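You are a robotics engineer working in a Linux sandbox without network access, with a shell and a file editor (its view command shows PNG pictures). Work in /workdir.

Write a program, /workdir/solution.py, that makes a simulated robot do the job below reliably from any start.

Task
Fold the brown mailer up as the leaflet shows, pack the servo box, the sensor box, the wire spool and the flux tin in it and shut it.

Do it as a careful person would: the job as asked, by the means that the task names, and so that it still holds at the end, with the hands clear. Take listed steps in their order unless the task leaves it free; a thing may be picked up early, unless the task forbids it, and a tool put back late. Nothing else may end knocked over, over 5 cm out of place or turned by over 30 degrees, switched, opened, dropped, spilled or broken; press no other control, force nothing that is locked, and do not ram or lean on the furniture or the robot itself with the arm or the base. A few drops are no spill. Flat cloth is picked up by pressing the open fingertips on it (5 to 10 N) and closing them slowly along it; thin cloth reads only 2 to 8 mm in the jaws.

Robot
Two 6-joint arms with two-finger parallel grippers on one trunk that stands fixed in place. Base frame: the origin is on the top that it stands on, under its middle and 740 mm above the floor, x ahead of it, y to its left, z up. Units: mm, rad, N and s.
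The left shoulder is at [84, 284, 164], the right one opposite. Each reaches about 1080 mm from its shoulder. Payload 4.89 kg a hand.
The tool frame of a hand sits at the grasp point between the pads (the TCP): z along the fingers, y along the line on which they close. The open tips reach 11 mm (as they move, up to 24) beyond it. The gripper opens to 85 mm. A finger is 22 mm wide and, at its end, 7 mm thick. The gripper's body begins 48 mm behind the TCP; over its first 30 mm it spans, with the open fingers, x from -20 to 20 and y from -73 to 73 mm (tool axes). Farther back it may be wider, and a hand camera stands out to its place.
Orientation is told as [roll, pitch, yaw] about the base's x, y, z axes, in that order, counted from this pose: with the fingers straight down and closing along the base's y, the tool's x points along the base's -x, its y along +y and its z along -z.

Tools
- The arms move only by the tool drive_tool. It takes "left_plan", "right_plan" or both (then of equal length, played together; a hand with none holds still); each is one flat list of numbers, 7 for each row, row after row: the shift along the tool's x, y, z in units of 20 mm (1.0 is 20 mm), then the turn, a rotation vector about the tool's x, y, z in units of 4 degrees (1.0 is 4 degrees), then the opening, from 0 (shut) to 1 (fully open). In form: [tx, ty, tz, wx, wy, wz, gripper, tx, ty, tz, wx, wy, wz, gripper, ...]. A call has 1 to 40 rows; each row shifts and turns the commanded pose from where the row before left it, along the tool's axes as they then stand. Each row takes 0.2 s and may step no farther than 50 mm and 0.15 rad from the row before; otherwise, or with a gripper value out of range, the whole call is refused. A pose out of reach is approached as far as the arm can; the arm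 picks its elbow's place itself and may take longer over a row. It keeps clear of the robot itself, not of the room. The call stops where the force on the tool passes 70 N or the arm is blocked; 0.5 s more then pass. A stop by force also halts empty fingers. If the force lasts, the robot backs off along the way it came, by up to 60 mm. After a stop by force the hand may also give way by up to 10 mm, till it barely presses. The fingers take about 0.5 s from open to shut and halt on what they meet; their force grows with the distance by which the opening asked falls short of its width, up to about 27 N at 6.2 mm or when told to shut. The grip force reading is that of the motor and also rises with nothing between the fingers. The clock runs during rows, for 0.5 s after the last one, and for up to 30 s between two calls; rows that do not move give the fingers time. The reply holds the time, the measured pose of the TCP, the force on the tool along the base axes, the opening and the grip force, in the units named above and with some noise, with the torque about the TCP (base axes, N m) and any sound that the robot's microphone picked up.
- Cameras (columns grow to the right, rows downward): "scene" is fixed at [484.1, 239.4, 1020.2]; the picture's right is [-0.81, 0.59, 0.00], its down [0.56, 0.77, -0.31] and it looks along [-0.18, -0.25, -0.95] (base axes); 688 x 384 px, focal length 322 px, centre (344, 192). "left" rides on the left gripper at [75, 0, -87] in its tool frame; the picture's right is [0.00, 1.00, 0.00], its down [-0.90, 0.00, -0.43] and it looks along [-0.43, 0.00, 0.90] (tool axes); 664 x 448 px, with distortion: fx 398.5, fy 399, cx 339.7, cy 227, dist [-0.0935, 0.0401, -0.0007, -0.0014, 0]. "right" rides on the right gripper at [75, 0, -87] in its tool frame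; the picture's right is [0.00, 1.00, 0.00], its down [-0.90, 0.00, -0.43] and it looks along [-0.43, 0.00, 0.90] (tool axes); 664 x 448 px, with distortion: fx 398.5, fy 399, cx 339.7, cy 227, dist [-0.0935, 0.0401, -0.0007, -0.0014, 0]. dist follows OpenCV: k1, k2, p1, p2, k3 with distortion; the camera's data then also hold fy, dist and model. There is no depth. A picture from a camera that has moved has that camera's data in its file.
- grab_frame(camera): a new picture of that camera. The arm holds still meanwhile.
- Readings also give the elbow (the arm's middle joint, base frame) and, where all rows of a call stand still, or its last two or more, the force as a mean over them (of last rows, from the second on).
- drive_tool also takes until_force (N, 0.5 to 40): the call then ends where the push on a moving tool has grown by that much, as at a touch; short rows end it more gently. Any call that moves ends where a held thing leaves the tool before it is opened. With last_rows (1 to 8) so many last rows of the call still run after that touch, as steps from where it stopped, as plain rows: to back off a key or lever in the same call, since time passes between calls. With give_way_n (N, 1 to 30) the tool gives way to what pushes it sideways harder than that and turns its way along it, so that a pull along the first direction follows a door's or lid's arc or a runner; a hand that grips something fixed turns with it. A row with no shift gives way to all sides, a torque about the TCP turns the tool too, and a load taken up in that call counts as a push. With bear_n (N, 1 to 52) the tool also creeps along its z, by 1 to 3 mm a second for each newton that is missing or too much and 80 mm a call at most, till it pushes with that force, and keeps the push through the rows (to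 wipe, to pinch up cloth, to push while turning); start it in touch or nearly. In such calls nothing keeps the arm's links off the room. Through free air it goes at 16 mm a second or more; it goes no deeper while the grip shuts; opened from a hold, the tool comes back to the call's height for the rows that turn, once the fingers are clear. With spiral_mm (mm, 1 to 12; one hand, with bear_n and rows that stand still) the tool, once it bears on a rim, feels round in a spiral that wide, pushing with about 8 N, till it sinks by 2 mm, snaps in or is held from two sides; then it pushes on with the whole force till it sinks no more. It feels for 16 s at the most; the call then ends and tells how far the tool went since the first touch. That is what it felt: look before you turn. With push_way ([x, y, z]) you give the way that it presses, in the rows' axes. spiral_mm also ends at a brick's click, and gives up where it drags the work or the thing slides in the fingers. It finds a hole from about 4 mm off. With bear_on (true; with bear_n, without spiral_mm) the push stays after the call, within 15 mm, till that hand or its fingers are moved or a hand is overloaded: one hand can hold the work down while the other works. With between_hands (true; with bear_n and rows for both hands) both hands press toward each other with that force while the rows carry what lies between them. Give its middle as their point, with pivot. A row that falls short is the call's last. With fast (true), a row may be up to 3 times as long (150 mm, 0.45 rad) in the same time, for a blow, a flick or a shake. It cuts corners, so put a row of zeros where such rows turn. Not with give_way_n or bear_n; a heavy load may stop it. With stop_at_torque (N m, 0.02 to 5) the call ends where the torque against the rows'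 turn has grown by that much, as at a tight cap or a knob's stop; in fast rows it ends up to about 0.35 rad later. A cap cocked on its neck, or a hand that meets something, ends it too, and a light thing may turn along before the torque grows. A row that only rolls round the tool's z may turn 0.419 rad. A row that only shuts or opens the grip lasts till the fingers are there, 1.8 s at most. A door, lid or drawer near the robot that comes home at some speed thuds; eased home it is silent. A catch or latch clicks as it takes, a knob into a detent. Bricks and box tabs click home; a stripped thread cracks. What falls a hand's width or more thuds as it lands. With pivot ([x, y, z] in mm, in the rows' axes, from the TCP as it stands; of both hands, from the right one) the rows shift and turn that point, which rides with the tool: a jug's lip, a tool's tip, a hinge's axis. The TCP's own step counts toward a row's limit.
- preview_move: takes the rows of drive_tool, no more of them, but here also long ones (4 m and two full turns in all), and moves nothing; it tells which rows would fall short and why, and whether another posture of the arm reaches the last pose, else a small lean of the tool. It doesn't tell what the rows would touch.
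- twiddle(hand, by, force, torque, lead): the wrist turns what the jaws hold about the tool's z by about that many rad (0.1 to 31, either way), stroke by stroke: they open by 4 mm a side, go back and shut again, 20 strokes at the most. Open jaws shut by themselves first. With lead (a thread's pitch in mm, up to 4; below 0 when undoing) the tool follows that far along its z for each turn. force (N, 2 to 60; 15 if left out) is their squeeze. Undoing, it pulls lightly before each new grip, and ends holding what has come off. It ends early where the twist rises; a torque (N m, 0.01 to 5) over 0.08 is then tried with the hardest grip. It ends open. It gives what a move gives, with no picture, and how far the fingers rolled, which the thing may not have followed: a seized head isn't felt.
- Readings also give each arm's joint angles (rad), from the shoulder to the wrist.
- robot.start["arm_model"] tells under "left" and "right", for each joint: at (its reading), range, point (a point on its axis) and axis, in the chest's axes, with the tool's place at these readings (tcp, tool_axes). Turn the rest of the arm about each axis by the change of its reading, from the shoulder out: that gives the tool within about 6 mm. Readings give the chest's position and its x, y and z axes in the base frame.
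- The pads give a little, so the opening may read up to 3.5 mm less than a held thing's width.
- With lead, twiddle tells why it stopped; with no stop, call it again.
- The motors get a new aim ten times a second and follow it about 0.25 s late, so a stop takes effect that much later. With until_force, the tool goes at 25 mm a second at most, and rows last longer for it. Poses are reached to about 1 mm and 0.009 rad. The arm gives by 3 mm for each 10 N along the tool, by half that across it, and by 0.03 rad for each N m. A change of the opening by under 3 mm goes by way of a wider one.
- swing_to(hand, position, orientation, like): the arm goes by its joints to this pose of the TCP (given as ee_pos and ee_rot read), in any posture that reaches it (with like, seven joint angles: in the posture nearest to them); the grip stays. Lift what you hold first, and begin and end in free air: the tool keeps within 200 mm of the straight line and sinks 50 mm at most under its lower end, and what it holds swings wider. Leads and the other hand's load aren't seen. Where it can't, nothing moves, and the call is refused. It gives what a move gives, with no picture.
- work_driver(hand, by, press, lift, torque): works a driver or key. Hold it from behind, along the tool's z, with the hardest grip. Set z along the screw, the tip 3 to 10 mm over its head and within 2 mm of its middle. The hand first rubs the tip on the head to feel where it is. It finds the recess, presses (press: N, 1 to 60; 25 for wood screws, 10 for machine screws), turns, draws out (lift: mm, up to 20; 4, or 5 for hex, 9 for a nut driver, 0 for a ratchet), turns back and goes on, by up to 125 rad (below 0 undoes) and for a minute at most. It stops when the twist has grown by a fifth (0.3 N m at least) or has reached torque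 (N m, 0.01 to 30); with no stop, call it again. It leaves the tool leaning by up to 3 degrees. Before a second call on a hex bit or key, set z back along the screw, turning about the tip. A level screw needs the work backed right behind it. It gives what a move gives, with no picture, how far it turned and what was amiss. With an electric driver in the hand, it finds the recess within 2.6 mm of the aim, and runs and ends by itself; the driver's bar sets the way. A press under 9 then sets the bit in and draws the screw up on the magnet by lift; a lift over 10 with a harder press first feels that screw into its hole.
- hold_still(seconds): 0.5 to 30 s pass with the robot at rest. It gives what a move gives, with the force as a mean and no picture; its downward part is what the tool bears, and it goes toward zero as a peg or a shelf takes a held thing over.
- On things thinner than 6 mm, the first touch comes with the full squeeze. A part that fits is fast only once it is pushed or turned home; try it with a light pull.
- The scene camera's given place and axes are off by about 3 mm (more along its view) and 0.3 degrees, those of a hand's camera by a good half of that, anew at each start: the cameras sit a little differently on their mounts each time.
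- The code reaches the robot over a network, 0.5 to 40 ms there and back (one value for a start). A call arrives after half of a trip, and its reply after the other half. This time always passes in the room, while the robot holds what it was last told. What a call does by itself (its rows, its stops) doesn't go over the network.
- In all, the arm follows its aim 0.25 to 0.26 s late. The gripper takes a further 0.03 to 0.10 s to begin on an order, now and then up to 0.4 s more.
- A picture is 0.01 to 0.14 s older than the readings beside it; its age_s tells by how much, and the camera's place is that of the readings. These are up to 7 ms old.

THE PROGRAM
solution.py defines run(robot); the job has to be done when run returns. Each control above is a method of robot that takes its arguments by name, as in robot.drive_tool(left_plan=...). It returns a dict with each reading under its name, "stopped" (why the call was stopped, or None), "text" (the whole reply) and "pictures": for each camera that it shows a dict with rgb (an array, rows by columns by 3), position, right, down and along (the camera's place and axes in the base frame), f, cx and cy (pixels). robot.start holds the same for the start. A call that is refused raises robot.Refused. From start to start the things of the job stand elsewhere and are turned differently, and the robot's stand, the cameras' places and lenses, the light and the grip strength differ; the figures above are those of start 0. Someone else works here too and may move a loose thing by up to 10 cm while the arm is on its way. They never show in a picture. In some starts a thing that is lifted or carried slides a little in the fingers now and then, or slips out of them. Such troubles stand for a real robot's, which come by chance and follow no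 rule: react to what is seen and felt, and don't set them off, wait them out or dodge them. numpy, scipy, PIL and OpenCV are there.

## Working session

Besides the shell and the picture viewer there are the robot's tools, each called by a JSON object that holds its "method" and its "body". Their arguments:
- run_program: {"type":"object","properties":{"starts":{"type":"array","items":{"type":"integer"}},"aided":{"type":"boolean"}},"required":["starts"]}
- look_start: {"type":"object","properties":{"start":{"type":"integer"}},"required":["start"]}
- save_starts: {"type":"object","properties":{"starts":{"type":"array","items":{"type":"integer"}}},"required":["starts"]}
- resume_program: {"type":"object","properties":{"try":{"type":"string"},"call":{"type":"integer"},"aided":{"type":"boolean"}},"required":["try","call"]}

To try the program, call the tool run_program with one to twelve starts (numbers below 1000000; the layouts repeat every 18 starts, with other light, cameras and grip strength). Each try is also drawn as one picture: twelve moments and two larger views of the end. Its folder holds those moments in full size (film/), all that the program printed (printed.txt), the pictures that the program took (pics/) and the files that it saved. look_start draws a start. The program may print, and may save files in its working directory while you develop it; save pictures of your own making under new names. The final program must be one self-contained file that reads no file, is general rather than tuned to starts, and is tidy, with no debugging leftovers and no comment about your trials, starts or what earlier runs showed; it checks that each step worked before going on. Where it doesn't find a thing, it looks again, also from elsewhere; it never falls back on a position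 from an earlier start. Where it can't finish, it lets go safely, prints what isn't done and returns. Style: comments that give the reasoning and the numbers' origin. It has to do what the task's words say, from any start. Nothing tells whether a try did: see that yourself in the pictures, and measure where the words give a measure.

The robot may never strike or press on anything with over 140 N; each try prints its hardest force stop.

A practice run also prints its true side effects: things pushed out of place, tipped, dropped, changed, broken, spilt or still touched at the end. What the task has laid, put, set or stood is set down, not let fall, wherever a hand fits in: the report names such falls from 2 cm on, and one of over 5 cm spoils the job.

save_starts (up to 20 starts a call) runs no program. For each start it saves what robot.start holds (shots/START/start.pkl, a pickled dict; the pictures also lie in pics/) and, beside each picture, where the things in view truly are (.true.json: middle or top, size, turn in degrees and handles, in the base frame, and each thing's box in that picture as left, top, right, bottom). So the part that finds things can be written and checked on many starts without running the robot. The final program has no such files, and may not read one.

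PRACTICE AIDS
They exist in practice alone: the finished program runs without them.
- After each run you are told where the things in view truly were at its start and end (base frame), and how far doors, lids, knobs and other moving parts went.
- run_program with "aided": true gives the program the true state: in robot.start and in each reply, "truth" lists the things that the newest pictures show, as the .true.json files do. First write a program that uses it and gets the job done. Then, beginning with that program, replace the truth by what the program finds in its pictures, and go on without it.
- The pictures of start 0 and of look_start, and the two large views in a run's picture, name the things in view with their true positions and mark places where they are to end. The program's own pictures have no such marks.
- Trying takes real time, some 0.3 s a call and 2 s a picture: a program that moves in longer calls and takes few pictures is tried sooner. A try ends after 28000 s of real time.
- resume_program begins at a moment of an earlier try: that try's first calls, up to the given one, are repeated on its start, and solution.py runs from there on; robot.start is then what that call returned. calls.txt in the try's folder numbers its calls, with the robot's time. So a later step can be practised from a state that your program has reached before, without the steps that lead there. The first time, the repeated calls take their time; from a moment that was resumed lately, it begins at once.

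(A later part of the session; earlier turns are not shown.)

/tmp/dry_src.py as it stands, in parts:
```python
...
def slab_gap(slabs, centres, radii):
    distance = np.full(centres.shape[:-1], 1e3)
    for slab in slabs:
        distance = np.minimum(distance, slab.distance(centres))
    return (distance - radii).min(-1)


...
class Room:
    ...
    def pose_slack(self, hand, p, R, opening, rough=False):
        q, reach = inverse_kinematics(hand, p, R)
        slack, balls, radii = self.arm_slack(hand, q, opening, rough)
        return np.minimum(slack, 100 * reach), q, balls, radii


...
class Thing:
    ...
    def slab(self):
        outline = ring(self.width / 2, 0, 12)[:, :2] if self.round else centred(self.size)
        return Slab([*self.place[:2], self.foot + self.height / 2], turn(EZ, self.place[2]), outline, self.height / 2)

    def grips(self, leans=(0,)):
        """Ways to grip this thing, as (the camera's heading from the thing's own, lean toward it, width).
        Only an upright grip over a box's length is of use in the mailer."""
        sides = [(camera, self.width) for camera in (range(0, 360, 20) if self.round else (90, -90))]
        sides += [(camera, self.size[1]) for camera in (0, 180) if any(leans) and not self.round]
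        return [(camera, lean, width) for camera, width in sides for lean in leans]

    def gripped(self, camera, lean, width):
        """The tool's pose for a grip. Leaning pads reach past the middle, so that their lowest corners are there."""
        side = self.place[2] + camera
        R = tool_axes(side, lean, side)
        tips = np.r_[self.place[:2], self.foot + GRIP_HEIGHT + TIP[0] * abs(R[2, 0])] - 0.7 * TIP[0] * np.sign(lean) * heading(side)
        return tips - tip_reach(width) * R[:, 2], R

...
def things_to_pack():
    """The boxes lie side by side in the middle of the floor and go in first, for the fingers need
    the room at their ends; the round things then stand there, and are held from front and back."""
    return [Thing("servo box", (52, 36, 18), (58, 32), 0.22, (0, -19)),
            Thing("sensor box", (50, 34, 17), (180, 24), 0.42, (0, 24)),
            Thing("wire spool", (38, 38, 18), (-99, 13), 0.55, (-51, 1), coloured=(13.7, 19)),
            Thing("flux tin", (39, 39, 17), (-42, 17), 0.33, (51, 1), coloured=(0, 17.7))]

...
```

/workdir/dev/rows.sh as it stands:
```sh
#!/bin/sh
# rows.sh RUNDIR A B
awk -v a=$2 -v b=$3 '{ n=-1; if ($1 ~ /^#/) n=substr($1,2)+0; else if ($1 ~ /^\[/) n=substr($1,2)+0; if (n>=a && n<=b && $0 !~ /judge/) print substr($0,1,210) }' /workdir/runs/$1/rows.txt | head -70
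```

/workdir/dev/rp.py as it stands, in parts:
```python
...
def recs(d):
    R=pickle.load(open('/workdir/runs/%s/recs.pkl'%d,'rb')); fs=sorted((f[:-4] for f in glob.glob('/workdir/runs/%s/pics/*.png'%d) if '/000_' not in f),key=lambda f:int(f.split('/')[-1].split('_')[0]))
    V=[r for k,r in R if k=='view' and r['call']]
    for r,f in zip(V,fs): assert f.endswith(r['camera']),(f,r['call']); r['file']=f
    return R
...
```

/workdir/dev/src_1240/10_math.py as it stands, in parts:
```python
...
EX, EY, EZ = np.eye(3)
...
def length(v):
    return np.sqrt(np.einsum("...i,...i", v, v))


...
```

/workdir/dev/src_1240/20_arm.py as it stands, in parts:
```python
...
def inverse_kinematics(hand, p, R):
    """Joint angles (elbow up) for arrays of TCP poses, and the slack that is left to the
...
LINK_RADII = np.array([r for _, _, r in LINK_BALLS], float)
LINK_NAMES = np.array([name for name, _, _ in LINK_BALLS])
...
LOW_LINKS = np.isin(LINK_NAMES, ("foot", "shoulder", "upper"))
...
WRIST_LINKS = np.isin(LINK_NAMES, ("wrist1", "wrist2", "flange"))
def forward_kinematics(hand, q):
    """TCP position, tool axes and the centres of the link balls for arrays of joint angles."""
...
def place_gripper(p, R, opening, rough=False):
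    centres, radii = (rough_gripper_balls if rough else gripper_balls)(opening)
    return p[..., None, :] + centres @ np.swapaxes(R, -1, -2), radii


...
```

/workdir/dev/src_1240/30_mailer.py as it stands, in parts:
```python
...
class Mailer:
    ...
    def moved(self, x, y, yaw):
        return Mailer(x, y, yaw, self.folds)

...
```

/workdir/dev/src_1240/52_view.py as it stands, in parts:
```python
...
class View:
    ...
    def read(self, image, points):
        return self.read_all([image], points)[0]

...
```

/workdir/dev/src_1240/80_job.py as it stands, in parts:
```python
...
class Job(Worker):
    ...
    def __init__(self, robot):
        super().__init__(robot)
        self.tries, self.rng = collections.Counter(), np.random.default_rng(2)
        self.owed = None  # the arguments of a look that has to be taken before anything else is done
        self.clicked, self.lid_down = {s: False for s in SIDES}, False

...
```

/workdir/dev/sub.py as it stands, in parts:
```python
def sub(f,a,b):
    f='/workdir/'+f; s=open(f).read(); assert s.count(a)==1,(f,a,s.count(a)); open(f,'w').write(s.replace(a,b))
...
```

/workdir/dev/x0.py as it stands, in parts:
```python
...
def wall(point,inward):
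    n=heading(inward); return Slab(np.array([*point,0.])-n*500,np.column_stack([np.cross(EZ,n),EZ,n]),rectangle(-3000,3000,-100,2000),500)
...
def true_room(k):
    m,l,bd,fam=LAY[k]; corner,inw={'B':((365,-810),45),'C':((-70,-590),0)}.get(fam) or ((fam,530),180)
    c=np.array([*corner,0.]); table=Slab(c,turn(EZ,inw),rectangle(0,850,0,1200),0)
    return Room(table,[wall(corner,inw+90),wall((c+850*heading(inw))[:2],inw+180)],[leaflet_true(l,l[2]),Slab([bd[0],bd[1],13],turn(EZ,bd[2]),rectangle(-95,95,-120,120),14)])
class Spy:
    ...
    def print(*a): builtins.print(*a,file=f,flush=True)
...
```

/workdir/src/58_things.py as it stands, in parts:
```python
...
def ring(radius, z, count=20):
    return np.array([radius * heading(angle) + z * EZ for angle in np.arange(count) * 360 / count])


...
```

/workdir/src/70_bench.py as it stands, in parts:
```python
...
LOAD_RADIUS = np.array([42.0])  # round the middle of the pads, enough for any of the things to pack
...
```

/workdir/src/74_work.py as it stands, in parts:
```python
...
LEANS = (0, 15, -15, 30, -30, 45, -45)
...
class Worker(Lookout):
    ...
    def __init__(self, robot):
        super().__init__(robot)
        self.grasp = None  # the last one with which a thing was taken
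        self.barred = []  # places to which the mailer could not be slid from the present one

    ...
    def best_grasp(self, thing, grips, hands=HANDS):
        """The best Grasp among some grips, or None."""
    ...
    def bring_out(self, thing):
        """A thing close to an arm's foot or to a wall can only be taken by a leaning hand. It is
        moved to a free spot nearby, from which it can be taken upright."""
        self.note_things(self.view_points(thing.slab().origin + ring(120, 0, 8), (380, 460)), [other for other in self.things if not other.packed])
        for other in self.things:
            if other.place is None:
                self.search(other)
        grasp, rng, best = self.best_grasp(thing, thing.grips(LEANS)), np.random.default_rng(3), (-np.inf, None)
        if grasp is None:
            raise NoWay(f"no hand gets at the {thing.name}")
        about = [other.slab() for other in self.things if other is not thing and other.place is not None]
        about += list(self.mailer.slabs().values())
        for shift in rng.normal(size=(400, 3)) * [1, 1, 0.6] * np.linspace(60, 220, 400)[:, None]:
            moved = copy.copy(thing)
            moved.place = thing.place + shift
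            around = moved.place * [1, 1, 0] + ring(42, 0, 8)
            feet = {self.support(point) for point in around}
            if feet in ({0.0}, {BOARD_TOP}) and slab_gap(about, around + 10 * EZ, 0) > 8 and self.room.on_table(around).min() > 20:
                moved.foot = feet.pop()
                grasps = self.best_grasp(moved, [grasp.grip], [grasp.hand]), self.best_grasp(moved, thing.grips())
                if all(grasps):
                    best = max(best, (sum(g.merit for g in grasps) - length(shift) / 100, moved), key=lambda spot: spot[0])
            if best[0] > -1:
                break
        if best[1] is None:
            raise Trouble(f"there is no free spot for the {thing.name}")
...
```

```bash
cd /workdir; cat > /tmp/a.py <<'E'
exec(open('/workdir/dev/rp.py').read())
d='052_start70'
for k,r in recs(d):
    if k=='view' and 395<r['call']<445:
        print(r['call'],r['camera'],[(t['name'],np.round(t['centre']),round(t['yaw'])) for t in r['truth'] if t['name'] in('servo box','wire spool','flux tin','sensor box') or 'board' in t['name']])
E
python3 /tmp/a.py; grep -n "^41[0-6] " runs/052_start70/calls.txt | cut -c1-300; sed -n 410,413p runs/052_start70/calls.txt | cut -c1-400; grep -n "BOARD_TOP\s*=\|BOARD_TOP," src/*.py | head -3; cat src/58_things.py
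```

```text
400 right [('servo box', array([ 196., -413.,   17.]), -25), ('flux tin', array([ 252., -312.,   17.]), -9), ('wire spool', array([ 275., -456.,   17.]), -29), ('sensor box', array([ 330., -356.,   17.]), -35)]
403 right [('servo box', array([ 196., -413.,   17.]), -25), ('flux tin', array([ 252., -312.,   17.]), -9), ('packing board', array([ 264., -382.,    4.]), -29), ('wire spool', array([ 275., -456.,   17.]), -29), ('sensor box', array([ 330., -356.,   17.]), -35)]
420 left [('servo box', array([ 194., -418.,   17.]), -26), ('flux tin', array([ 252., -312.,   17.]), -9), ('packing board', array([ 264., -382.,    4.]), -29), ('wire spool', array([ 275., -456.,   17.]), -29), ('sensor box', array([ 330., -356.,   17.]), -35)]
422 right [('servo box', array([ 194., -418.,   17.]), -26), ('flux tin', array([ 252., -312.,   17.]), -9), ('wire spool', array([ 275., -456.,   17.]), -29), ('sensor box', array([ 330., -356.,   17.]), -35)]
424 right [('servo box', array([ 194., -418.,   17.]), -26), ('flux tin', array([ 252., -312.,   17.]), -9), ('wire spool', array([ 275., -456.,   17.]), -29), ('sensor box', array([ 330., -356.,   17.]), -35)]
426 right [('servo box', array([ 194., -418.,   17.]), -26), ('flux tin', array([ 252., -312.,   17.]), -9), ('packing board', array([ 264., -382.,    4.]), -29), ('wire spool', array([ 275., -456.,   17.]), -29), ('sensor box', array([ 330., -356.,   17.]), -35)]
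435 left [('servo box', array([ 194., -418.,   17.]), -26), ('flux tin', array([ 252., -312.,   17.]), -9), ('wire spool', array([ 275., -456.,   17.]), -29), ('sensor box', array([ 330., -356.,   17.]), -35)]
437 right [('servo box', array([ 194., -418.,   17.]), -26), ('flux tin', array([ 252., -312.,   17.]), -9), ('packing board', array([ 264., -382.,    4.]), -29), ('wire spool', array([ 275., -456.,   17.]), -29), ('sensor box', array([ 330., -356.,   17.]), -35)]
440 left [('servo box', array([ 194., -418.,   17.]), -26), ('flux tin', array([ 252., -312.,   17.]), -9), ('wire spool', array([ 275., -456.,   17.]), -29), ('sensor box', array([ 330., -356.,   17.]), -35)]
410:410 864.8 s drive_tool
411:411 866.4 s drive_tool
412:412 867.1 s drive_tool
413:413 868.6 s drive_tool
414:414 871.1 s drive_tool
415:415 872.6 s drive_tool
416:416 875.2 s drive_tool
410 864.8 s drive_tool
411 866.4 s drive_tool
412 867.1 s drive_tool
413 868.6 s drive_tool
src/54_room.py:5:BOARD, BOARD_TOP = np.array([190.0, 240.0]), 8.0
src/58_things.py:20:        self.place, self.foot, self.packed, self.missed_at = None, BOARD_TOP, False, np.full(2, np.inf)

# ---------------------------------------------------------------------------- the things to pack
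def ring(radius, z, count=20):
    return np.array([radius * heading(angle) + z * EZ for angle in np.arange(count) * 360 / count])


def frame(half_x, half_y, z):
    corners = np.array(rectangle(-half_x, half_x, -half_y, half_y))
    points = np.linspace(corners, np.roll(corners, -1, 0), 6, endpoint=False).reshape(-1, 2)
    return np.column_stack([points, np.full(len(points), z)])


class Thing:
    """A small box or a round thing, known by its colour: a hue and a least saturation in the plane of a
    View's two ratios. Its marks are rings of points that have to show that colour, or must not."""

    def __init__(self, name, size, hue, saturation, spot, coloured=None):
        self.name, self.size, self.hue, self.saturation, self.spot = name, np.array(size, float), hue, saturation, spot
        self.round, self.width, self.height = coloured is not None, size[0], size[2]
        self.place, self.foot, self.packed, self.missed_at = None, BOARD_TOP, False, np.full(2, np.inf)
        if self.round:  # only a ring of the top, between two radii, has the colour
            inner, outer = coloured
            marks = [(ring(outer - 1.5, self.height), 1), (ring(outer + 1.5, self.height), -1)]
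            marks += [(ring(inner + 1.5, self.height), 1), (ring(inner - 1.5, self.height), -1)] * (inner > 0)
        else:
            marks = [(frame(*(self.size[:2] / 2 - 1.5 * sign), z), sign) for sign in SIDES for z in (0, self.height)]
        self.marks = np.vstack([points for points, _ in marks])
        self.signs = np.concatenate([np.full(len(points), sign) for points, sign in marks])

    def slab(self):
        outline = ring(self.width / 2, 0, 12)[:, :2] if self.round else centred(self.size)
        return Slab([*self.place[:2], self.foot + self.height / 2], turn(EZ, self.place[2]), outline, self.height / 2)

    def grips(self, leans=(0,)):
        """Ways to grip this thing, as (the camera's heading from the thing's own, lean toward it, width).
        Only an upright grip over a box's length is of use in the mailer."""
        sides = [(camera, self.width) for camera in (range(0, 360, 20) if self.round else (90, -90))]
        sides += [(camera, self.size[1]) for camera in (0, 180) if any(leans) and not self.round]
        return [(camera, lean, width) for camera, width in sides for lean in leans]

    def gripped(self, camera, lean, width):
        """The tool's pose for a grip. Leaning pads reach past the middle, so that their lowest corners are there."""
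        side = self.place[2] + camera
        R = tool_axes(side, lean, side)
        tips = np.r_[self.place[:2], self.foot + GRIP_HEIGHT + TIP[0] * abs(R[2, 0])] - 0.7 * TIP[0] * np.sign(lean) * heading(side)
        return tips - tip_reach(width) * R[:, 2], R

    def colour(self, view, pixel):
        """Where a view has this thing's colour, with the white label of a box filled in; a pixel is so many mm."""
        a, b = view.ratios[..., 0], view.ratios[..., 1]
        off_hue = np.abs(wrap(np.degrees(np.arctan2(b, a)) - self.hue[0]))
        image = ramp(off_hue, 1.3 * self.hue[1], self.hue[1]) * ramp(np.hypot(a, b), 0.8 * self.saturation, 1.2 * self.saturation)
        image = (image * view.free).astype(np.float32)
        return image if self.round else cv2.morphologyEx(image, cv2.MORPH_CLOSE, np.ones((int(9 / pixel) * 2 + 1,) * 2))

    def scores(self, view, image, points):
        """For arrays of marks: the share of the coloured ones that show the colour, less that of the others."""
        values, free = view.read_all([image, view.free], points)
        shares = [(values * free)[..., side].sum(-1) / np.maximum(free[..., side].sum(-1), 0.6 * side.sum())
                  for side in (self.signs > 0, self.signs < 0)]
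        return shares[0] - shares[1]

    def sought(self, view, support):
        """The best (score, place, foot) in a view. support gives the height of what lies under a point, or None off the table."""
        def on_plane(pixel, z):
            ray = (pixel - view.centre) / view.focal @ view.axes[:2] + view.axes[2]
            return view.eye + ray * (z - view.eye[2]) / min(ray[2], -0.05)

        pixel = length(on_plane(view.centre, self.height) - view.eye) / view.focal[0]
        image, best = self.colour(view, pixel), (0.0, None, None)
        _, _, sizes, middles = cv2.connectedComponentsWithStats((image > 0.5).astype(np.uint8))
        blobs = [i for i in np.argsort(-sizes[:, 4]) if i and sizes[i, 4] * pixel ** 2 > 80]
        for middle in middles[blobs[:5]]:
            foot = support(on_plane(middle, self.height + CARD))
            if foot is None:
                continue
            start = on_plane(middle, foot + self.height * (1 if self.round else 0.6))[:2]
            places = [np.r_[start, yaw] for yaw in ([0] if self.round else range(0, 180, 45))]
            for blur in (3.0, 0.8):
                soft = cv2.GaussianBlur(image, (0, 0), max(blur / pixel, 0.5))
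                score, place = max((climb(lambda p: self.scores(view, soft, placed(p, self.marks)[0] + foot * EZ), place,
                                          blur * np.array([1, 1, 0 if self.round else 3]), 2)[::-1] for place in places),
                                   key=lambda found: found[0])
                places = [place]
            best = max(best, (score, place, foot), key=lambda found: found[0])
        return best

    def slide_in(self, view, p, R):
        """How far this thing lies off the middle of the fingers that hold it, along the tool's x."""
        image, slides = self.colour(view, 0.3), np.arange(-14, 14.1, 0.5)
        marks = p + (tip_reach(self.width) + GRIP_HEIGHT) * R[:, 2] + self.marks @ np.array([R[:, 1], R[:, 0], -R[:, 2]])
        scores = self.scores(view, cv2.GaussianBlur(image, (0, 0), 3), marks + slides[:, None, None] * R[:, 0])
        return slides[np.argmax(scores - 0.005 * np.abs(slides))]


def things_to_pack():
    """The boxes lie side by side in the middle of the floor and go in first, for the fingers need
    the room at their ends; the round things then stand there, and are held from front and back."""
    return [Thing("servo box", (52, 36, 18), (58, 32), 0.22, (0, -19)),
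            Thing("sensor box", (50, 34, 17), (180, 24), 0.42, (0, 24)),
            Thing("wire spool", (38, 38, 18), (-99, 13), 0.55, (-51, 1), coloured=(13.7, 19)),
            Thing("flux tin", (39, 39, 17), (-42, 17), 0.33, (51, 1), coloured=(0, 17.7))]
```

```bash
cd /workdir; cat src/40_plan.py | sed -n 1,110p; grep -n "class Trouble" -A28 src/10_math.py; cat src/20_arm.py
```

```text
# ---------------------------------------------------------------------------- keeping clear
# Gaps to be kept (mm). The robot stops an arm short of its own parts, so these need more
# room than the contact alone would.
ROOM_GAP, CARD_GAP, SELF_GAP, HANDS_GAP = 15.0, 3.0, 18.0, 14.0
LEAFLET_GAP = 32.0  # for hands in travel: its upper corners are known to about 15 mm only
CEILING = 930.0  # the arms stay below the scene camera where it hangs over the table

# The camera mast between the arms: a foot and a bracket (balls), and a pole that leans backward.
MAST_FOOT = np.array([(0, 0, 20, 54), (0, 0, 60, 40), (-60, 0, 95, 32), (-20, 0, 95, 32), (25, 0, 95, 32)], float)
POLE_START, POLE_WAY, POLE_RADIUS = np.array([-12.0, 0, 110]), unit([-0.245, 0, 1]), 22.0
# The part of an arm that cannot make way for the other one.
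SHOULDER = np.array([(*ARM_BASE[:2], 40, FOOT_RADIUS), (*ARM_BASE, 95)])
POLE_DEPTH = 7.0  # the robot counts the pole as deeper toward the back than it looks


def mast_gap(centres, radii):
    offset = centres - POLE_START
    offset = offset - np.maximum(offset @ POLE_WAY, 0)[..., None] * POLE_WAY
    pole = length(offset - offset[..., :1].clip(-POLE_DEPTH, 0) * EX) - POLE_RADIUS - radii
    return np.minimum(pole.min(-1), ball_gap(centres, radii, MAST_FOOT[:, :3], MAST_FOOT[:, 3]))


def shoulder_block(points):
    """From 0 to 1: how far some points stand in the circle that a shoulder sweeps (216 mm wide of its axis,
    100 mm above the table). An arm cannot turn past them."""
    high = points[points[:, 2] > 85]
    nearest = np.hypot(high[:, 0] - ARM_BASE[0], np.abs(high[:, 1]) + ARM_BASE[1]).min(initial=np.inf)
    return np.clip((240 - nearest) / 15, 0, 1)


class Room:
    """The table top, the walls, and the things that stand on the table, all as slabs."""

    def __init__(self, table, walls, things):
        self.table, self.walls, self.things = table, walls, things
        self.caution = 0.0  # added to the gaps to the robot's own parts, which the robot itself watches too
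        self.turn_limit = {hand: self._turn_limit(hand) for hand in HANDS}

    def _turn_limit(self, hand):
        """The angle at which an arm that turns inward would meet something with its shoulder. It cannot get beyond."""
        q, shoulder = np.outer(np.arange(0, 3.1, 0.03), np.eye(6)[0]), LINK_NAMES == "shoulder"
        gaps = slab_gap(self.things, forward_kinematics(hand, q)[2][:, shoulder], LINK_RADII[shoulder])
        return q[gaps < ROOM_GAP / 2, 0].min(initial=np.inf)

    def on_table(self, points):
        """How far points lie inside the table's edges."""
        return (self.table.offsets - ((points - self.table.origin) @ self.table.axes[:, :2]) @ self.table.normals.T).min(-1)

    def card_slack(self, points):
        """By how much arrays of the mailer's rim points keep more than the due gap to what stands about.
        Flat card passes under the feet of the mast and the arms."""
        radii = np.full(points.shape[-2], ROOM_GAP * 0.8)
        slack = slab_gap(self.walls + self.things, points, radii)
        raised = points.reshape(-1, len(radii), 3)[0, :, 2] > 2 * CARD
        if not raised.any():
            return slack
        points, radii = points[..., raised, :], radii[raised]
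        feet = np.hypot(points[..., 0] - ARM_BASE[0], np.abs(points[..., 1]) + ARM_BASE[1]) - FOOT_RADIUS - radii
        return np.minimum.reduce([slack, feet.min(-1), mast_gap(points, radii)])

    def arm_slack(self, hand, q, opening, rough=False):
        """By how much arrays of postures keep more than the due gaps to the room and to the
        arm's own links (mm); also their balls, those of the gripper first."""
        p, R, links = forward_kinematics(hand, q)
        grip, grip_radii = place_gripper(p, R, opening, rough)
        balls, radii = np.concatenate([grip, links], -2), np.r_[grip_radii, LINK_RADII]
        none = np.zeros(len(grip_radii), bool)
        moving, low, far = ~np.r_[none, FIXED_LINKS], np.r_[none, LOW_LINKS], np.r_[~none, WRIST_LINKS]
        moving_balls, moving_radii, self_gap = balls[..., moving, :], radii[moving], SELF_GAP + self.caution
        slack = np.minimum.reduce([
            slab_gap(self.walls, moving_balls, moving_radii) - ROOM_GAP,
            slab_gap(self.things, moving_balls, moving_radii) - ROOM_GAP / 2,
            (moving_balls[..., 2] - moving_radii)[..., 4 if rough else PAD_BALLS:].min(-1) - CARD_GAP,
            mast_gap(moving_balls, moving_radii) - ROOM_GAP - self.caution,
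            ball_gap(moving_balls, moving_radii, SHOULDER[:, :3] * MIRROR[OTHER[hand]], SHOULDER[:, 3]) - self_gap,
            ball_gap(balls[..., far, :], radii[far], balls[..., low, :], radii[low]) - self_gap,
            CEILING - (moving_balls[..., 2] + moving_radii).max(-1),
            np.where(q[..., 0] > self.turn_limit[hand], 200 * (self.turn_limit[hand] - q[..., 0]), np.inf),
            100 * joint_slack(q)])
        return slack, balls, radii

    def pose_slack(self, hand, p, R, opening, rough=False):
        q, reach = inverse_kinematics(hand, p, R)
        slack, balls, radii = self.arm_slack(hand, q, opening, rough)
        return np.minimum(slack, 100 * reach), q, balls, radii


# Roughly how far (mm) the outermost part moves when each joint turns by 1 rad.
JOINT_SWEEP = np.array([700.0, 750, 550, 300, 260, 110])


def joint_line(a, b, spacing):
    steps = int(np.ceil(length((b - a) * JOINT_SWEEP) / spacing)) + 1
    return a + np.linspace(0, 1, steps + 1)[:, None] * (b - a)


class Route:
    """The search for postures from start to goal, joined by straight lines in joint space, along which slack_of stays positive."""

    def __init__(self, hand, start, goal, slack_of):
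        self.hand, self.ends, self.slack_of = hand, np.array([start, goal]), slack_of
        self.end_slack, self.rng = np.minimum(slack_of(self.ends) - 1, 0), np.random.default_rng(0)

    def free(self, q):
        """An end that is in a tight spot may be left or entered as long as it gets no tighter."""
        near = length((q[..., None, :] - self.ends) * JOINT_SWEEP) < 150
        return self.slack_of(q) >= (near * self.end_slack).min(-1)

    def clear(self, a, b):
22:class Trouble(Exception):
23-    """A step cannot be done, or did not work."""
24-    caution = 0.0  # by how much the gaps to the robot's own parts are to grow for the next try
25-
26-
27-class Cramped(Trouble):
28-    """The robot will not bring an arm so close to its own parts."""
29-    caution = 5.0
30-
31-
32-class NoWay(Trouble):
33-    """No way was found that keeps all the due gaps."""
34-    caution = -4.0
35-
36-
37-class Surprise(Trouble):
38-    """Something is not where it was when a step was planned."""
39-
40-
41-class Lost(Trouble):
42-    """The pictures do not show the mailer where it should be."""
43-
44-
45-def unit(v):
46-    v = np.asarray(v, float)
47-    return v / np.linalg.norm(v, axis=-1, keepdims=True)
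48-
49-
50-def length(v):

# ---------------------------------------------------------------------------- the arms
# Link lengths and joint ranges are those of robot.start["arm_model"]. The left arm is
# the right one's mirror image, so the formulas are written for the right one.
ARM_BASE = np.array([60.0, -420.0, 164.0])
UPPER_ARM, FOREARM, SIDE_STEP, WRIST_STEP, WRIST_TO_TCP = 425.0, 392.0, 134.0, 100.0, 242.0
JOINT_RANGE = np.array([[-2.967, 2.967], [-1.658, 1.954], [0.035, 2.862],
                        [-1.151, 4.764], [-2.967, 2.967], [-3.054, 3.054]])
MIRROR = {"right": np.ones(3), "left": np.array([1.0, -1.0, 1.0])}
FULL_OPENING, FOOT_RADIUS = 85.0, 75.0


def _arm_plane(q1):
    zero = np.zeros_like(q1)
    return (np.stack([np.cos(q1), np.sin(q1), zero], -1),
            np.stack([-np.sin(q1), np.cos(q1), zero], -1))


def _dot(a, b):
    return np.einsum("...i,...i", a, b)


def inverse_kinematics(hand, p, R):
    """Joint angles (elbow up) for arrays of TCP poses, and the slack that is left to the
    nearest joint stop or stretched posture (rad; below 0 if the pose is out of reach)."""
    m = MIRROR[hand]
    x, z = R[..., 0] * m, R[..., 2] * m
    w = p * m - WRIST_TO_TCP * z - ARM_BASE
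    radius = np.hypot(w[..., 0], w[..., 1])
    q1 = np.arctan2(w[..., 1], w[..., 0]) - np.arcsin(SIDE_STEP / np.maximum(radius, 140))
    out, side = _arm_plane(q1)
    q5 = np.arccos(np.clip(_dot(z, side), -1, 1))
    pitch = np.arctan2(-_dot(z, out), -z[..., 2])
    step = out * np.cos(pitch)[..., None] - EZ * np.sin(pitch)[..., None]
    q6 = np.arctan2(_dot(x, np.cross(step, z)), -_dot(x, step))
    a, b = _dot(w - WRIST_STEP * step, out), (w - WRIST_STEP * step)[..., 2]
    cos3 = (a * a + b * b - UPPER_ARM ** 2 - FOREARM ** 2) / (2 * UPPER_ARM * FOREARM)
    q3 = np.arccos(np.clip(cos3, -1, 1))
    q2 = np.arctan2(a, b) - np.arctan2(FOREARM * np.sin(q3), UPPER_ARM + FOREARM * np.cos(q3))
    q = np.stack([q1, q2, q3, q2 + q3 - pitch, q5, q6], -1)
    return q, np.minimum(joint_slack(q), (radius - 175) / 100)


def joint_slack(q):
    stops = np.minimum(q - JOINT_RANGE[:, 0], JOINT_RANGE[:, 1] - q).min(-1) - 0.06
    # With a straight elbow or wrist small tool steps need fast joints.
    singular = np.minimum(q[..., 2] - 0.4, 1.2 - np.abs(q[..., 4] - np.pi / 2))
    return np.minimum(stops, singular)


# The links are wrapped in balls: (link, place along it from 0 to 1, radius). Those at the joints
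# are as big as preview_move shows the robot to count them.
LINK_BALLS = ([("foot", t, 72) for t in (0.15, 0.55, 1)] + [("shoulder", 0.5, 72), ("shoulder", 1.05, 82)]
              + [("upper", t, 52) for t in np.linspace(0.15, 0.85, 6)]
              + [("elbow", -0.03, 80), ("elbow", 0.45, 60), ("elbow", 0.9, 60)]
              + [("fore", t, 42) for t in np.linspace(0.15, 0.87, 7)]
              + [("wrist1", -0.02, 64), ("wrist1", 0.45, 45), ("wrist1", 1, 45)]
              + [("wrist2", t, 45) for t in (-0.25, 0.4, 1)]
              + [("flange", t, 44) for t in (-0.15, 0.5)])
LINK_RADII = np.array([r for _, _, r in LINK_BALLS], float)
LINK_NAMES = np.array([name for name, _, _ in LINK_BALLS])
LINK_ENDS = {"foot": (0, 1), "shoulder": (1, 2), "upper": (2, 3), "elbow": (3, 4), "fore": (4, 5),
             "wrist1": (5, 6), "wrist2": (6, 7), "flange": (7, 8)}
LINK_WEIGHTS = np.array([(1 - t) * np.eye(9)[LINK_ENDS[name][0]] + t * np.eye(9)[LINK_ENDS[name][1]]
                         for name, t, _ in LINK_BALLS])
LOW_LINKS = np.isin(LINK_NAMES, ("foot", "shoulder", "upper"))
FIXED_LINKS = LINK_NAMES == "foot"
WRIST_LINKS = np.isin(LINK_NAMES, ("wrist1", "wrist2", "flange"))


def forward_kinematics(hand, q):
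    """TCP position, tool axes and the centres of the link balls for arrays of joint angles."""
    q1, q2, q3, q4, q5, q6 = (q[..., i, None] for i in range(6))
    out, side = _arm_plane(q[..., 0])
    pitch = q2 + q3 - q4
    step = out * np.cos(pitch) - EZ * np.sin(pitch)
    z = side * np.cos(q5) - (out * np.sin(pitch) + EZ * np.cos(pitch)) * np.sin(q5)
    x = np.cross(step, z) * np.sin(q6) - step * np.cos(q6)
    base = ARM_BASE + 0 * out
    shoulder = base + 138 * side
    upper_end = shoulder + UPPER_ARM * (out * np.sin(q2) + EZ * np.cos(q2))
    elbow = upper_end - 131 * side
    wrist1 = elbow + FOREARM * (out * np.sin(q2 + q3) + EZ * np.cos(q2 + q3))
    wrist2 = wrist1 + 127 * side
    wrist3 = wrist2 + WRIST_STEP * step
    balls = LINK_WEIGHTS @ np.stack([base * [1, 1, 0], base, shoulder, upper_end, elbow, wrist1, wrist2, wrist3,
                                     wrist3 + 100 * z], -2)
    m = MIRROR[hand]
    x, z, p = x * m, z * m, (wrist3 + WRIST_TO_TCP * z) * m
    return p, np.stack([x, np.cross(z, x), z], -1), balls * m


def tip_reach(opening):
    """How far the fingertips stand beyond the TCP: they swing on links 57 mm long, from
    11 mm when open to 24 mm when shut."""
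    return 10.9 + (np.sqrt(57.15 ** 2 - (opening / 2 - 4.9) ** 2) - 43.04) * 0.942


PAD_BALLS = 12  # the first balls of the gripper are its pads, which are meant to touch things


@functools.lru_cache(64)
def gripper_balls(opening):
    """Centres (tool axes) and radii of balls that wrap the gripper and its camera."""
    y, e = opening / 2, tip_reach(opening)
    swing = 0.8 * (1 - opening / FULL_OPENING)
    knuckle = np.array([0, 30.6 + 31.5 * np.cos(swing), -84 + 28 * np.sin(swing), 14])
    heel = np.array([0, y + 24, e - 58, 13])
    finger = [(x, y + dy, e - back, r) for dy, back, r in ((3, 4.5, 4.5), (7, 15, 7), (7, 30, 8))
              for x in (r - 11, 11 - r)]
    finger += [(0, y + 15, e - 47, 13.5), heel, (heel + knuckle) / 2, knuckle]
    finger += [(x, (y + 21) / 2, (e - 122) / 2, 12) for x in (-8, 8)] + [(0, 22, -84, 20)]
    balls = [(x, s * across, z, r) for x, across, z, r in finger for s in (-1, 1)]
    balls += [(0, 0, -68, 18), (0, 0, -120, 41), (0, 0, -160, 42), (-40, 0, -92, 21), (-40, 0, -112, 21),
              (80, 0, -92, 23), (52, 0, -112, 15)]
    balls = np.array(balls, float)
    return balls[:, :3], balls[:, 3]


@functools.lru_cache(64)
def rough_gripper_balls(opening):
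    """A few bigger balls, for first siftings."""
    y = opening / 2
    balls = np.array([(0, s * across, z, r) for s in (-1, 1) for across, z, r in ((y + 5, -8, 13), (y / 2 + 32, -58, 20))]
                     + [(0, 0, -115, 43), (0, 0, -160, 42), (-38, 0, -102, 23), (80, 0, -92, 23)], float)
    return balls[:, :3], balls[:, 3]


def place_gripper(p, R, opening, rough=False):
    centres, radii = (rough_gripper_balls if rough else gripper_balls)(opening)
    return p[..., None, :] + centres @ np.swapaxes(R, -1, -2), radii


def ball_gap(a, ra, b, rb):
    """Least gap between two sets of balls (their leading dimensions broadcast)."""
    # One product gives all the squared distances: (a, a.a, 1) times (-2b, 1, b.b).
    left, right = np.ones(a.shape[:-1] + (5,), np.float32), np.ones(b.shape[:-2] + (5, b.shape[-2]), np.float32)
    left[..., :3], left[..., 3] = a, _dot(a, a)
    right[..., :3, :], right[..., 4, :] = -2 * np.swapaxes(b, -1, -2), _dot(b, b)
    gaps = (left.reshape(-1, 5) @ right).reshape(a.shape[:-1] + rb.shape) if b.ndim == 2 else left @ right
    gaps = np.sqrt(np.abs(gaps, out=gaps), out=gaps).reshape(gaps.shape[:-2] + (len(ra) * len(rb),))
    gaps -= (ra[:, None] + rb).astype(np.float32).ravel()
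    return gaps.min(-1).astype(float)
```

```bash
cd /workdir; grep "room\|brought\|(no\|(the\|(some" runs/052_start70/log.txt | cut -c1-260 | tail -22; cat > /tmp/a.py <<'E'
exec(open('/workdir/dev/rp.py').read())
d='052_start70'
for k,r in recs(d):
    if k=='view' and r['call'] in (403,426):
        p,R=r['pose']; print(p,R[:,2]*100,R[:,0]*100)
        for t in (0,65,80,90,100):
            q,reach=inverse_kinematics('right',p+t*R[:,2],R)
            P,Q,links=forward_kinematics('right',q); g,gr=place_gripper(P,Q,72.)
            B=np.vstack([g,links]); rr=np.r_[gr,LINK_RADII]; names=['g%d'%i for i in range(len(g))]+[n+str(i) for i,n in enumerate(LINK_NAMES)]
            far=np.r_[np.ones(len(g),bool),WRIST_LINKS]; low=np.r_[np.zeros(len(g),bool),LOW_LINKS]
            D=length(B[:,None]-B[None])-rr[:,None]-rr[None]; D[~far]=1e3; D[:,~low]=1e3
            i,j=np.unravel_index(D.argmin(),D.shape)
            print(t,np.round(q,2).tolist(),round(float(reach),3),names[i],names[j],round(D[i,j],1),B[i])
E
python3 /tmp/a.py; cat /tmp/map2.py
```

```text
[0 t0]     room True table [340.  30.] 0 leaflet [524.8 121.5] -85 [(array([527., 122.]), -86.0)] board [ 265. -375.] 152 [(array([ 264., -382.]), -29.0)] blank [150. -35. -95.]
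[7 t10]     room True table [340.  30.] 0 leaflet [524.8 118.2] -85 [(array([527., 122.]), -86.0)] board [ 265. -380.] 152 [(array([ 264., -382.]), -29.0)] blank [150. -40. -95.]
[413 t869] (something is in the way of the servo box)
[428 t896] (the right arm fell short)
[463 t959] (something is in the way of the servo box)
[478 t985] (the right arm fell short)
[491 t1009] (no hand gets at the servo box)
[516 t1052] (the right arm fell short)
[527 t1070] (no hand gets at the servo box)
[533 t1079] (no hand gets at the servo box)
[553 t1114] (no hand gets at the servo box)
[559 t1121] (no hand gets at the servo box)
[568 t1137] (no hand gets at the servo box)
[592 t1178] (the left arm fell short)
[ 231.6 -336.2  106.2] [-29.8 -64.1 -70.7] [-29.8 -64.2  70.7]
0 [0.37, -0.17, 2.42, 1.63, 2.08, -0.6] 0.38 g3 foot1 82.4 [ 191. -331.  103.]
65 [0.26, -0.17, 2.6, 1.87, 2.15, -0.71] 0.198 g3 foot0 49.0 [ 171.7 -372.7   57. ]
80 [0.22, -0.16, 2.65, 1.94, 2.16, -0.74] 0.155 g3 foot0 39.2 [ 167.2 -382.3   46.4]
90 [0.2, -0.15, 2.68, 1.99, 2.18, -0.76] 0.127 g3 foot0 33.3 [ 164.2 -388.7   39.3]
100 [0.18, -0.14, 2.7, 2.04, 2.19, -0.79] 0.098 g3 foot0 28.0 [ 161.2 -395.1   32.3]
[ 225.  -348.5  107.2] [-30.5 -63.4 -71.1] [-31.2 -63.9  70.3]
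0 [0.33, -0.21, 2.45, 1.63, 2.09, -0.62] 0.349 g3 foot1 70.7 [ 184.5 -342.6  103.8]
65 [0.21, -0.22, 2.64, 1.87, 2.16, -0.74] 0.164 g7 foot1 38.9 [ 165.1 -373.8   63.3]
80 [0.18, -0.21, 2.68, 1.95, 2.18, -0.78] 0.121 g3 foot0 29.5 [ 160.1 -393.3   47. ]
90 [0.15, -0.2, 2.71, 2.0, 2.19, -0.8] 0.092 g3 foot0 23.9 [ 157.1 -399.7   39.8]
100 [0.13, -0.19, 2.74, 2.06, 2.2, -0.83] 0.062 g3 foot0 18.9 [ 154.  -406.    32.7]
import sys,os,types; sys.path[:0]=['/workdir','/workdir/dev']
import numpy as np
S=types.ModuleType('solution'); sys.modules['solution']=S
exec(compile(''.join(open('/workdir/src/'+f).read() for f in sorted(os.listdir('/workdir/src'))),'/tmp/dry_src.py','exec'),S.__dict__)
x0=open('/workdir/dev/x0.py').read(); exec(x0[x0.index('def wall('):x0.index('class Spy')],S.__dict__)
k=int(sys.argv[1]); r=S.true_room(k); bd=S.LAY[k][2]; tb=S.Slab(r.table.at(425,600),r.table.axes,S.centred(S.TABLE),0.)
margin=float(sys.argv[3]) if len(sys.argv)>3 else 8
room=S.Room(tb,S.walls_by(tb,np.array(S.LAY[k][1]),np.array(bd)),[r.things[0].grown(margin),r.things[1].grown(margin/4)])
print(S.LAY[k], r.things[0].corners(), tb.corners())
yaw=float(sys.argv[2])
def show(name,F,task):
    print(name,'ideal',task.ideal)
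    xs=np.arange(-20,400,25); print('     ',*['%4d'%x for x in xs])
    for y in np.arange(250,-200,-25):
        row=[]
        for x in xs:
            m=S.Mailer(x,y,yaw,F)
            if room.card_slack(m.origin+S.rim_points(F)@m.axes.T)<0 or room.on_table(m.origin)<75: row.append('   #'); continue
            st=task.staff(room,m); row.append('   .' if not st else '%4.0f'%(st[0]-task.ideal))
        print('%5d'%y,*row)

def drags(F):
    grips=[g for g in S.DRAG_GRIPS if g.p[3,1]<S.LID_Y or F['back']<5]; grips=[g for g,sl in zip(grips,S.usable(grips,[F])) if sl>0]
    P=np.array([g.p for g in grips]); R=np.array([g.R for g in grips]); print('drags',len(grips))
    xs=np.arange(-20,400,25); print('     ',*['%5d'%x for x in xs])
    for y in np.arange(250,-200,-25):
        row=[]
        for x in xs:
            m=S.Mailer(x,y,yaw,F)
            if room.card_slack(m.origin+S.rim_points(F)@m.axes.T)<0 or room.on_table(m.origin)<75: row.append('    #'); continue
            n=[(room.pose_slack(h,*m.to_base(P,R),54.)[0].min(1)>0).sum() for h in ('left','right')]
            row.append('%2d/%-2d'%tuple(n))
        print('%5d'%y,*row)
F={**S.FLAT,'tuck':23,'front':22}
drags(F)
show('fold front',F,S.Task(S.front_pushes(F),S.ON_FLOOR))
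F={**S.FLAT,'tuck':23,'back':80,'lid':-29,'front':22}
drags(F)
show('fold front, back folded',F,S.Task(S.front_pushes(F),S.ON_FLOOR))
```

```bash
cd /workdir; grep -n "def comfort" -A8 src/60_moves.py; cat > /tmp/a.py <<'E'
import sys,os,types; sys.path[:0]=['/workdir','/workdir/dev']
import numpy as np, copy
np.set_printoptions(precision=1,suppress=True,linewidth=220)
S=types.ModuleType('solution'); sys.modules['solution']=S
exec(compile(''.join(open('/workdir/src/'+f).read() for f in sorted(os.listdir('/workdir/src'))),'/tmp/dry_src.py','exec'),S.__dict__)
x0=open('/workdir/dev/x0.py').read(); exec(x0[x0.index('def wall('):x0.index('class Spy')],S.__dict__)
r=S.true_room(16); r.things=r.things[:1]
th=S.things_to_pack()
for t,p in zip(th,[(196,-413,-25),(330,-356,-35),(275,-456,0),(252,-312,0)]): t.place=np.array(p,float)
t=th[0]; near=[o.slab() for o in th[1:]]
for hand in ('right','left'):
  for g in t.grips((0,15,-15,30,-30,45,-45,60,-60)):
    out=[]
    for spare in (20,9):
        p,R=t.gripped(*g)
        slack,q,balls,radii=r.pose_slack(hand,p-np.array([0,30,65,100])[:,None]*R[:,2],np.array([R]*4),g[2]+spare)
        out.append((round(slack.min()),round(S.slab_gap(near,balls,radii).min()), round(S.slab_gap(r.walls,balls,radii).min())))
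    if out[1][0]>-25: print(hand,g,out,q[0])
E
python3 /tmp/a.py
```

```text
624:def comfort(slack):
625-    """A merit for slack: none of it rules a way out, more than 15 mm brings nothing more."""
626-    return np.where(slack > 0, np.minimum(slack - 15, 0) / 3, -np.inf)
627-
628-
629-
right (90, 45, 52) [(6, -4, 98), (8, -4, 98)] [ 0.2 -0.2  2.7  2.1  2.2  2.3]
right (90, 60, 52) [(-17, -24, 98), (-17, -24, 98)] [0.3 0.1 2.6 1.9 2.3 2.6]
right (-90, -45, 52) [(6, 24, 98), (8, 26, 98)] [ 0.2 -0.2  2.7  2.1  2.2 -0.8]
right (-90, -60, 52) [(7, -2, 98), (10, -2, 98)] [ 0.3  0.1  2.6  1.9  2.3 -0.5]
right (0, 30, np.float64(36.0)) [(-21, 30, -6), (-21, 30, -6)] [-0.7 -0.4  2.7  1.8  1.7  2.9]
left (90, 15, 52) [(-18, 22, 140), (-17, 26, 140)] [ 1.2  0.9  1.1  2.2  1.4 -0.8]
left (90, 30, 52) [(-1, 23, 148), (3, 27, 149)] [ 1.1  0.9  1.3  2.6  1.2 -0.8]
left (90, 45, 52) [(3, -4, 151), (6, -4, 151)] [ 1.1  0.9  1.5  2.9  1.  -0.8]
left (90, 60, 52) [(-17, -24, 153), (-17, -24, 153)] [ 1.   1.   1.5  3.3  0.8 -0.6]
left (-90, -15, 52) [(-18, 22, 103), (-17, 26, 103)] [1.2 0.9 1.1 2.2 1.4 2.3]
left (-90, -30, 52) [(-8, 23, 135), (-8, 27, 135)] [1.1 0.9 1.3 2.6 1.2 2.3]
left (-90, -45, 52) [(3, 24, 151), (6, 26, 151)] [1.1 0.9 1.5 2.9 1.  2.4]
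left (-90, -60, 52) [(4, -2, 153), (7, -2, 153)] [1.  1.  1.5 3.3 0.8 2.5]
```

```bash
cd /workdir; sed -i 's/for g in t.grips((0,15,-15,30,-30,45,-45,60,-60)):/for g in [(c+o,l,w) for c,l,w in t.grips((0,15,-15,30,-30,38,-38,45,-45,53,-53)) for o in (-20,-10,0,10,20)]:/; s/if out\[1\]\[0\]>-25/if out[1][0]>6 and out[1][1]>0/' /tmp/a.py; python3 /tmp/a.py
```

```text
right (70, 38, 52) [(10, 14, 98), (10, 14, 98)] [-0.1 -0.2  2.7  2.   2.1  2.4]
right (80, 38, 52) [(7, 11, 98), (7, 11, 98)] [-0.  -0.3  2.7  2.1  2.1  2.3]
right (70, 45, 52) [(15, 3, 98), (15, 3, 98)] [-0.  -0.1  2.6  1.9  2.1  2.5]
right (-110, -38, 52) [(10, 22, 98), (10, 26, 98)] [-0.1 -0.2  2.7  2.   2.1 -0.7]
right (-100, -38, 52) [(7, 21, 98), (7, 25, 98)] [-0.  -0.3  2.7  2.1  2.1 -0.8]
right (-110, -45, 52) [(15, 21, 98), (15, 23, 98)] [-0.  -0.1  2.6  1.9  2.1 -0.6]
right (-100, -45, 52) [(10, 21, 98), (12, 25, 98)] [ 0.1 -0.1  2.7  2.   2.1 -0.7]
right (-90, -45, 52) [(6, 24, 98), (8, 26, 98)] [ 0.2 -0.2  2.7  2.1  2.2 -0.8]
right (-110, -53, 52) [(16, 14, 98), (17, 14, 98)] [ 0.1  0.   2.6  1.8  2.1 -0.5]
right (-100, -53, 52) [(11, 11, 98), (13, 11, 98)] [ 0.1  0.   2.6  1.9  2.2 -0.6]
right (-90, -53, 52) [(7, 11, 98), (10, 11, 98)] [ 0.2 -0.   2.7  2.   2.2 -0.7]
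right (20, 30, np.float64(36.0)) [(8, 38, 23), (8, 38, 23)] [-0.6 -0.4  2.7  1.8  1.8  2.7]
left (70, 30, 52) [(9, 23, 138), (11, 28, 141)] [ 1.1  0.9  1.2  2.3  1.1 -1.2]
left (80, 30, 52) [(5, 21, 143), (7, 26, 145)] [ 1.1  0.9  1.3  2.4  1.1 -1. ]
left (70, 38, 52) [(10, 14, 140), (12, 14, 143)] [ 1.1  0.9  1.3  2.4  0.9 -1.2]
left (80, 38, 52) [(6, 11, 144), (8, 11, 146)] [ 1.1  0.9  1.4  2.6  1.  -1. ]
left (70, 45, 52) [(12, 3, 141), (13, 3, 143)] [ 1.   0.9  1.3  2.5  0.8 -1.2]
left (-110, -45, 52) [(12, 21, 141), (12, 23, 143)] [1.  0.9 1.3 2.5 0.8 1.9]
left (-100, -45, 52) [(7, 21, 145), (9, 25, 147)] [1.1 0.9 1.4 2.7 0.9 2.2]
left (-110, -53, 52) [(13, 14, 142), (14, 14, 144)] [1.  0.9 1.4 2.6 0.7 1.9]
left (-100, -53, 52) [(8, 11, 147), (10, 11, 148)] [1.  0.9 1.4 2.9 0.7 2.2]
left (-90, -53, 52) [(4, 11, 152), (7, 11, 152)] [1.  0.9 1.5 3.1 0.9 2.4]
```

```bash
cd /workdir; cat > /tmp/e.py <<'E'
from dev.sub import *
sub('src/74_work.py','''        grasp, rng, best = self.best_grasp(thing, thing.grips(LEANS)), np.random.default_rng(3), (-np.inf, None)''','''        grasp, best = self.best_grasp(thing, thing.grips(LEANS)), (-np.inf, None)''')
sub('src/74_work.py','for shift in rng.normal(size=(400, 3))','for shift in self.rng.normal(size=(400, 3))')
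sub('src/74_work.py','''            around = moved.place * [1, 1, 0] + ring(42, 0, 8)
''','''            middle = moved.place * [1, 1, 0]
            around = middle + ring(LOAD_RADIUS[0], 0, 8)
''')
sub('src/74_work.py','slab_gap(about, around + 10 * EZ, 0) > 8','slab_gap(about, middle[None] + 10 * EZ, LOAD_RADIUS) > 8')
sub('src/74_work.py','''        self.grasp = None  # the last''','''        self.rng = np.random.default_rng(2)
        self.grasp = None  # the last''')
sub('src/80_job.py','self.tries, self.rng = collections.Counter(), np.random.default_rng(2)','self.tries = collections.Counter()')
E
cat dev/sub.py; python3 /tmp/e.py 2>&1 || PYTHONPATH=. python3 /tmp/e.py; grep -n "tuck the lid\|see that" runs/052_start59/log.txt; dev/rows.sh 052_start59 535 575
```

```text
def sub(f,a,b):
    f='/workdir/'+f; s=open(f).read(); assert s.count(a)==1,(f,a,s.count(a)); open(f,'w').write(s.replace(a,b))
def between(f,a,b,new):
    f='/workdir/'+f; s=open(f).read(); assert s.count(a)==1,(f,a,s.count(a)); i=s.index(a); j=s.index(b,i+1) if b else len(s); open(f,'w').write(s[:i]+new+s[j:])
168:[547 t1099] tuck the lid in
175:[585 t1170] tuck the lid in
182:[618 t1228] tuck the lid in
189:[650 t1285] tuck the lid in
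196:[681 t1341] tuck the lid in
202:[704 t1390] see that the lid stays down
 #535 l t1083 [150.9   0.4 160.2] F [ 0.1 -0.2 -0.2] w64.3  H [-0.1  0.2  0.5] [-1.6  1.8] -1   
[536 t1083]     glance m0.99 s0.00 moved [-0.2  0.5  0. ] err [ 1.3 -1.4  0.6] w+=94(+5) 
 #538 l t1085 [106.9   0.9  81.7] F [-0.1 -0.1  1.1] w64.3  H [ 0.4 -1.1 -0.4] [-1.3  1.4] -1   
 #539 l t1086 [106.3  -0.1  73.6] F [-0.1  0.2 -0.1] w64.3  H [-0.6  0.7 -0.2] [-1.3  1.4] -1   
 #540 l t1088 [106.5  -0.3  72.6] F [0.2 0.  2.7] w64.3  H [0.5 0.2 0.7] [-1.3  1.4] -1   
 #541 l t1089 [107.3  -0.4  72. ] F [0.6 2.3 8.7] w64.2  H [-1.1  0.3 -0.1] [-1.3  1.4] -1   
 #542 l t1090 [107.2  -0.8  71. ] F [ 1.6  1.9 25.1] w66.1  H [ 0.7  0.1 -1.1] [-1.3  1.4] -1   
 #543 l t1092 [107.2  -0.8  70.1] F [ 1.7  1.5 31.2] w67.2  H [ 0.6  0.1 -0.6] [-1.3  1.4] -1   
 #544 l t1093 [107.4  -0.7  69.6] F [ 2.8  2.2 34.6] w67.4  H [-0.2  0.6 -0.9] [-1.3  1.4] -1   
 #545 r t1099 [ -0.8 133.4 282.9] F [-0.2  0.1 -0.2] w46.4  H [ 4.   2.5 34.1] [-1.3  1.4] -1   
[546 t1099]     glance m0.99 s0.00 moved [-1.3 -0.1 -0.1] err [ 0.1 -1.7  0.6] w+=94(+5) 
[547 t1099]   prepared right [ -0.  120.  214.1] [   0.    0. -100.] hold (array([106.8,   0. ,  73.5]), array([-50. ,   0. , -86.6])) cpu 37 real 716 mem 243
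[547 t1099] tuck the lid in
 #548 r t1102 [  0.3 136.1 224. ] F [ 1.   0.1 -0.5] w46.4  H [ 3.3  1.9 33.2] [-0.1  1.7] -1   
 #549 r t1111 [ -0.5 -11.2 122.3] F [ 0.7 -1.5  2.9] w46.7 front=89 lid=49 tuck=115 w-=92 H [ 4.4  2.  33.7] [-0.1  1.7] -1   
 #550 r t1112 [ -0.5 -11.2 122.3] F [ 1.5 -1.1  2.8] w46.7  H [ 3.1  1.8 33.3] [-0.1  1.7] -1   
 #551 r t1115 [  0.3 -25.3 100. ] F [-0.3  0.7  1.6] w47.2 lid=64 H [ 3.4  1.8 32.1] [-1.1  1.5] -1   
 #552 r t1117 [  0.1 -47.9 108.8] F [0.2 0.  1. ] w46.6 tuck=83 H [ 6.8  0.8 29. ] [-1.1  1.5] -1   
 #553 r t1120 [ -0.3 -55.7  79.1] F [-2.5 -3.9 18. ] w46.6 front=89 lid=86 tuck=51 H [1.8 1.3 6.1] [-1.1  1.5] -1  stopped in row 15 (right hand): the force on the tool changed by as much as was asked; the comm
 #554 l t1122 [109.5  -0.5  67.8] F [ 5.6  1.7 37.9] w68.6  H [-0.4 -0.7  3.6] [-1.1  1.5] -1   
 #555 r t1123 [ -0.3 -56.   78.2] F [-0.9 -1.9  8.5] w46.9 tuck=49 H [ 6.6  2.  36.9] [-1.1  1.5] -1   
 #556 r t1124 [ -0.4 -56.1  78.1] F [-1.6 -1.5  9.9] w46.9  H [ 5.1  0.8 37.8] [-1.1  1.5] -1   
 #557 r t1125 [ -0.4 -55.8  78. ] F [-2.  -4.6 12.7] w47.1  H [ 7.3  2.4 37.8] [-1.1  1.5] -1   
 #558 r t1138 [ -0.6 -55.8  77.8] F [-2.3 -3.4 12.4] w47.1  H [ 6.1  2.1 36.3] [-1.1  1.5] -1   
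 #559 r t1139 [ -0.4 -55.   78.6] F [0.6 0.9 2. ] w45.9  H [ 2.4 -0.6  7.7] [-1.1  1.5] -1  stopped in row 5 (right hand): the held thing left the tool; the commanded pose is now the measured one 
 #560 l t1141 [109.1   0.1  68.3] F [ 5.3  1.1 37.3] w68.0 tuck=52 H [-0.2 -0.2  1.5] [-1.1  1.5] -1   
 #561 r t1142 [ -0.4 -55.2  83. ] F [-0.1  0.7  0.9] w45.9 lid=83 tuck=54 H [ 6.   0.9 36.6] [-1.1  1.5] -1   
 #562 r t1143 [  0.3 -56.2 140.4] F [-0.2 -0.4 -0.4] w45.9 lid=53 tuck=59 H [ 6.   1.  37.2] [-1.1  1.5] -1   
 #563 l t1145 [104.    1.4  72. ] F [-0.6  0.6 -0.2] w64.2 lid=53 H [ 0.4  0.3 -0.9] [-6.2  1.7] 0  stopped in row 7 (left hand): the held thing left the tool; the commanded pose is now the measured one 
 #564 l t1146 [105.8  -0.4  82. ] F [ 0.3 -0.1  0.6] w64.2  H [ 1.1  0.1 -0.6] [-6.2  1.7] 0   
 #565 l t1147 [150.7   0.7 159.6] F [-0.6  0.4  0.5] w64.2  H [-0.8 -0.3  0.4] [-6.2  1.7] 0   
 #566 l t1148 [112.9  18.9 246.4] F [-0.4  0.1  0.3] w64.2  H [ 0.1 -0.4 -0.4] [-6.2  1.7] 0   
 #568 l t1150 [112.9  18.9 246.2] F [-0.  -0.1  0. ] w64.2  H [ 0.2  0.4 -0.4] [-6.2  1.7] 0   
 #570 l t1151 [112.9  18.9 246.3] F [ 0.  -0.   0.3] w64.2  H [-0.2  0.4  0.3] [-6.2  1.7] 0   
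[571 t1151]     might_be [ True  True  True] calls 6
 #572 l t1155 [116.7  23.5 327.9] F [-0.   0.2  0.1] w64.2  H [-0.3 -0.1  0.3] [-6.2  1.7] 0   
[573 t1155]     look err [ 2.9  0.8 -0.1] lid=53(+4) tuck=60(-8) w+=94(+5) 
 #574 l t1159 [138.5  -0.1 166.2] F [ 0.1  0.1 -0.2] w64.2  H [-0.3 -0.5 -0.4] [-2.9 -0.8] 0   
[575 t1159]     glance m1.00 s0.02 moved [-1.3 -1.6 -0.1] err [ 1.9 -1.  -0.3] tuck=60(-8) w+=94(+5) 
```

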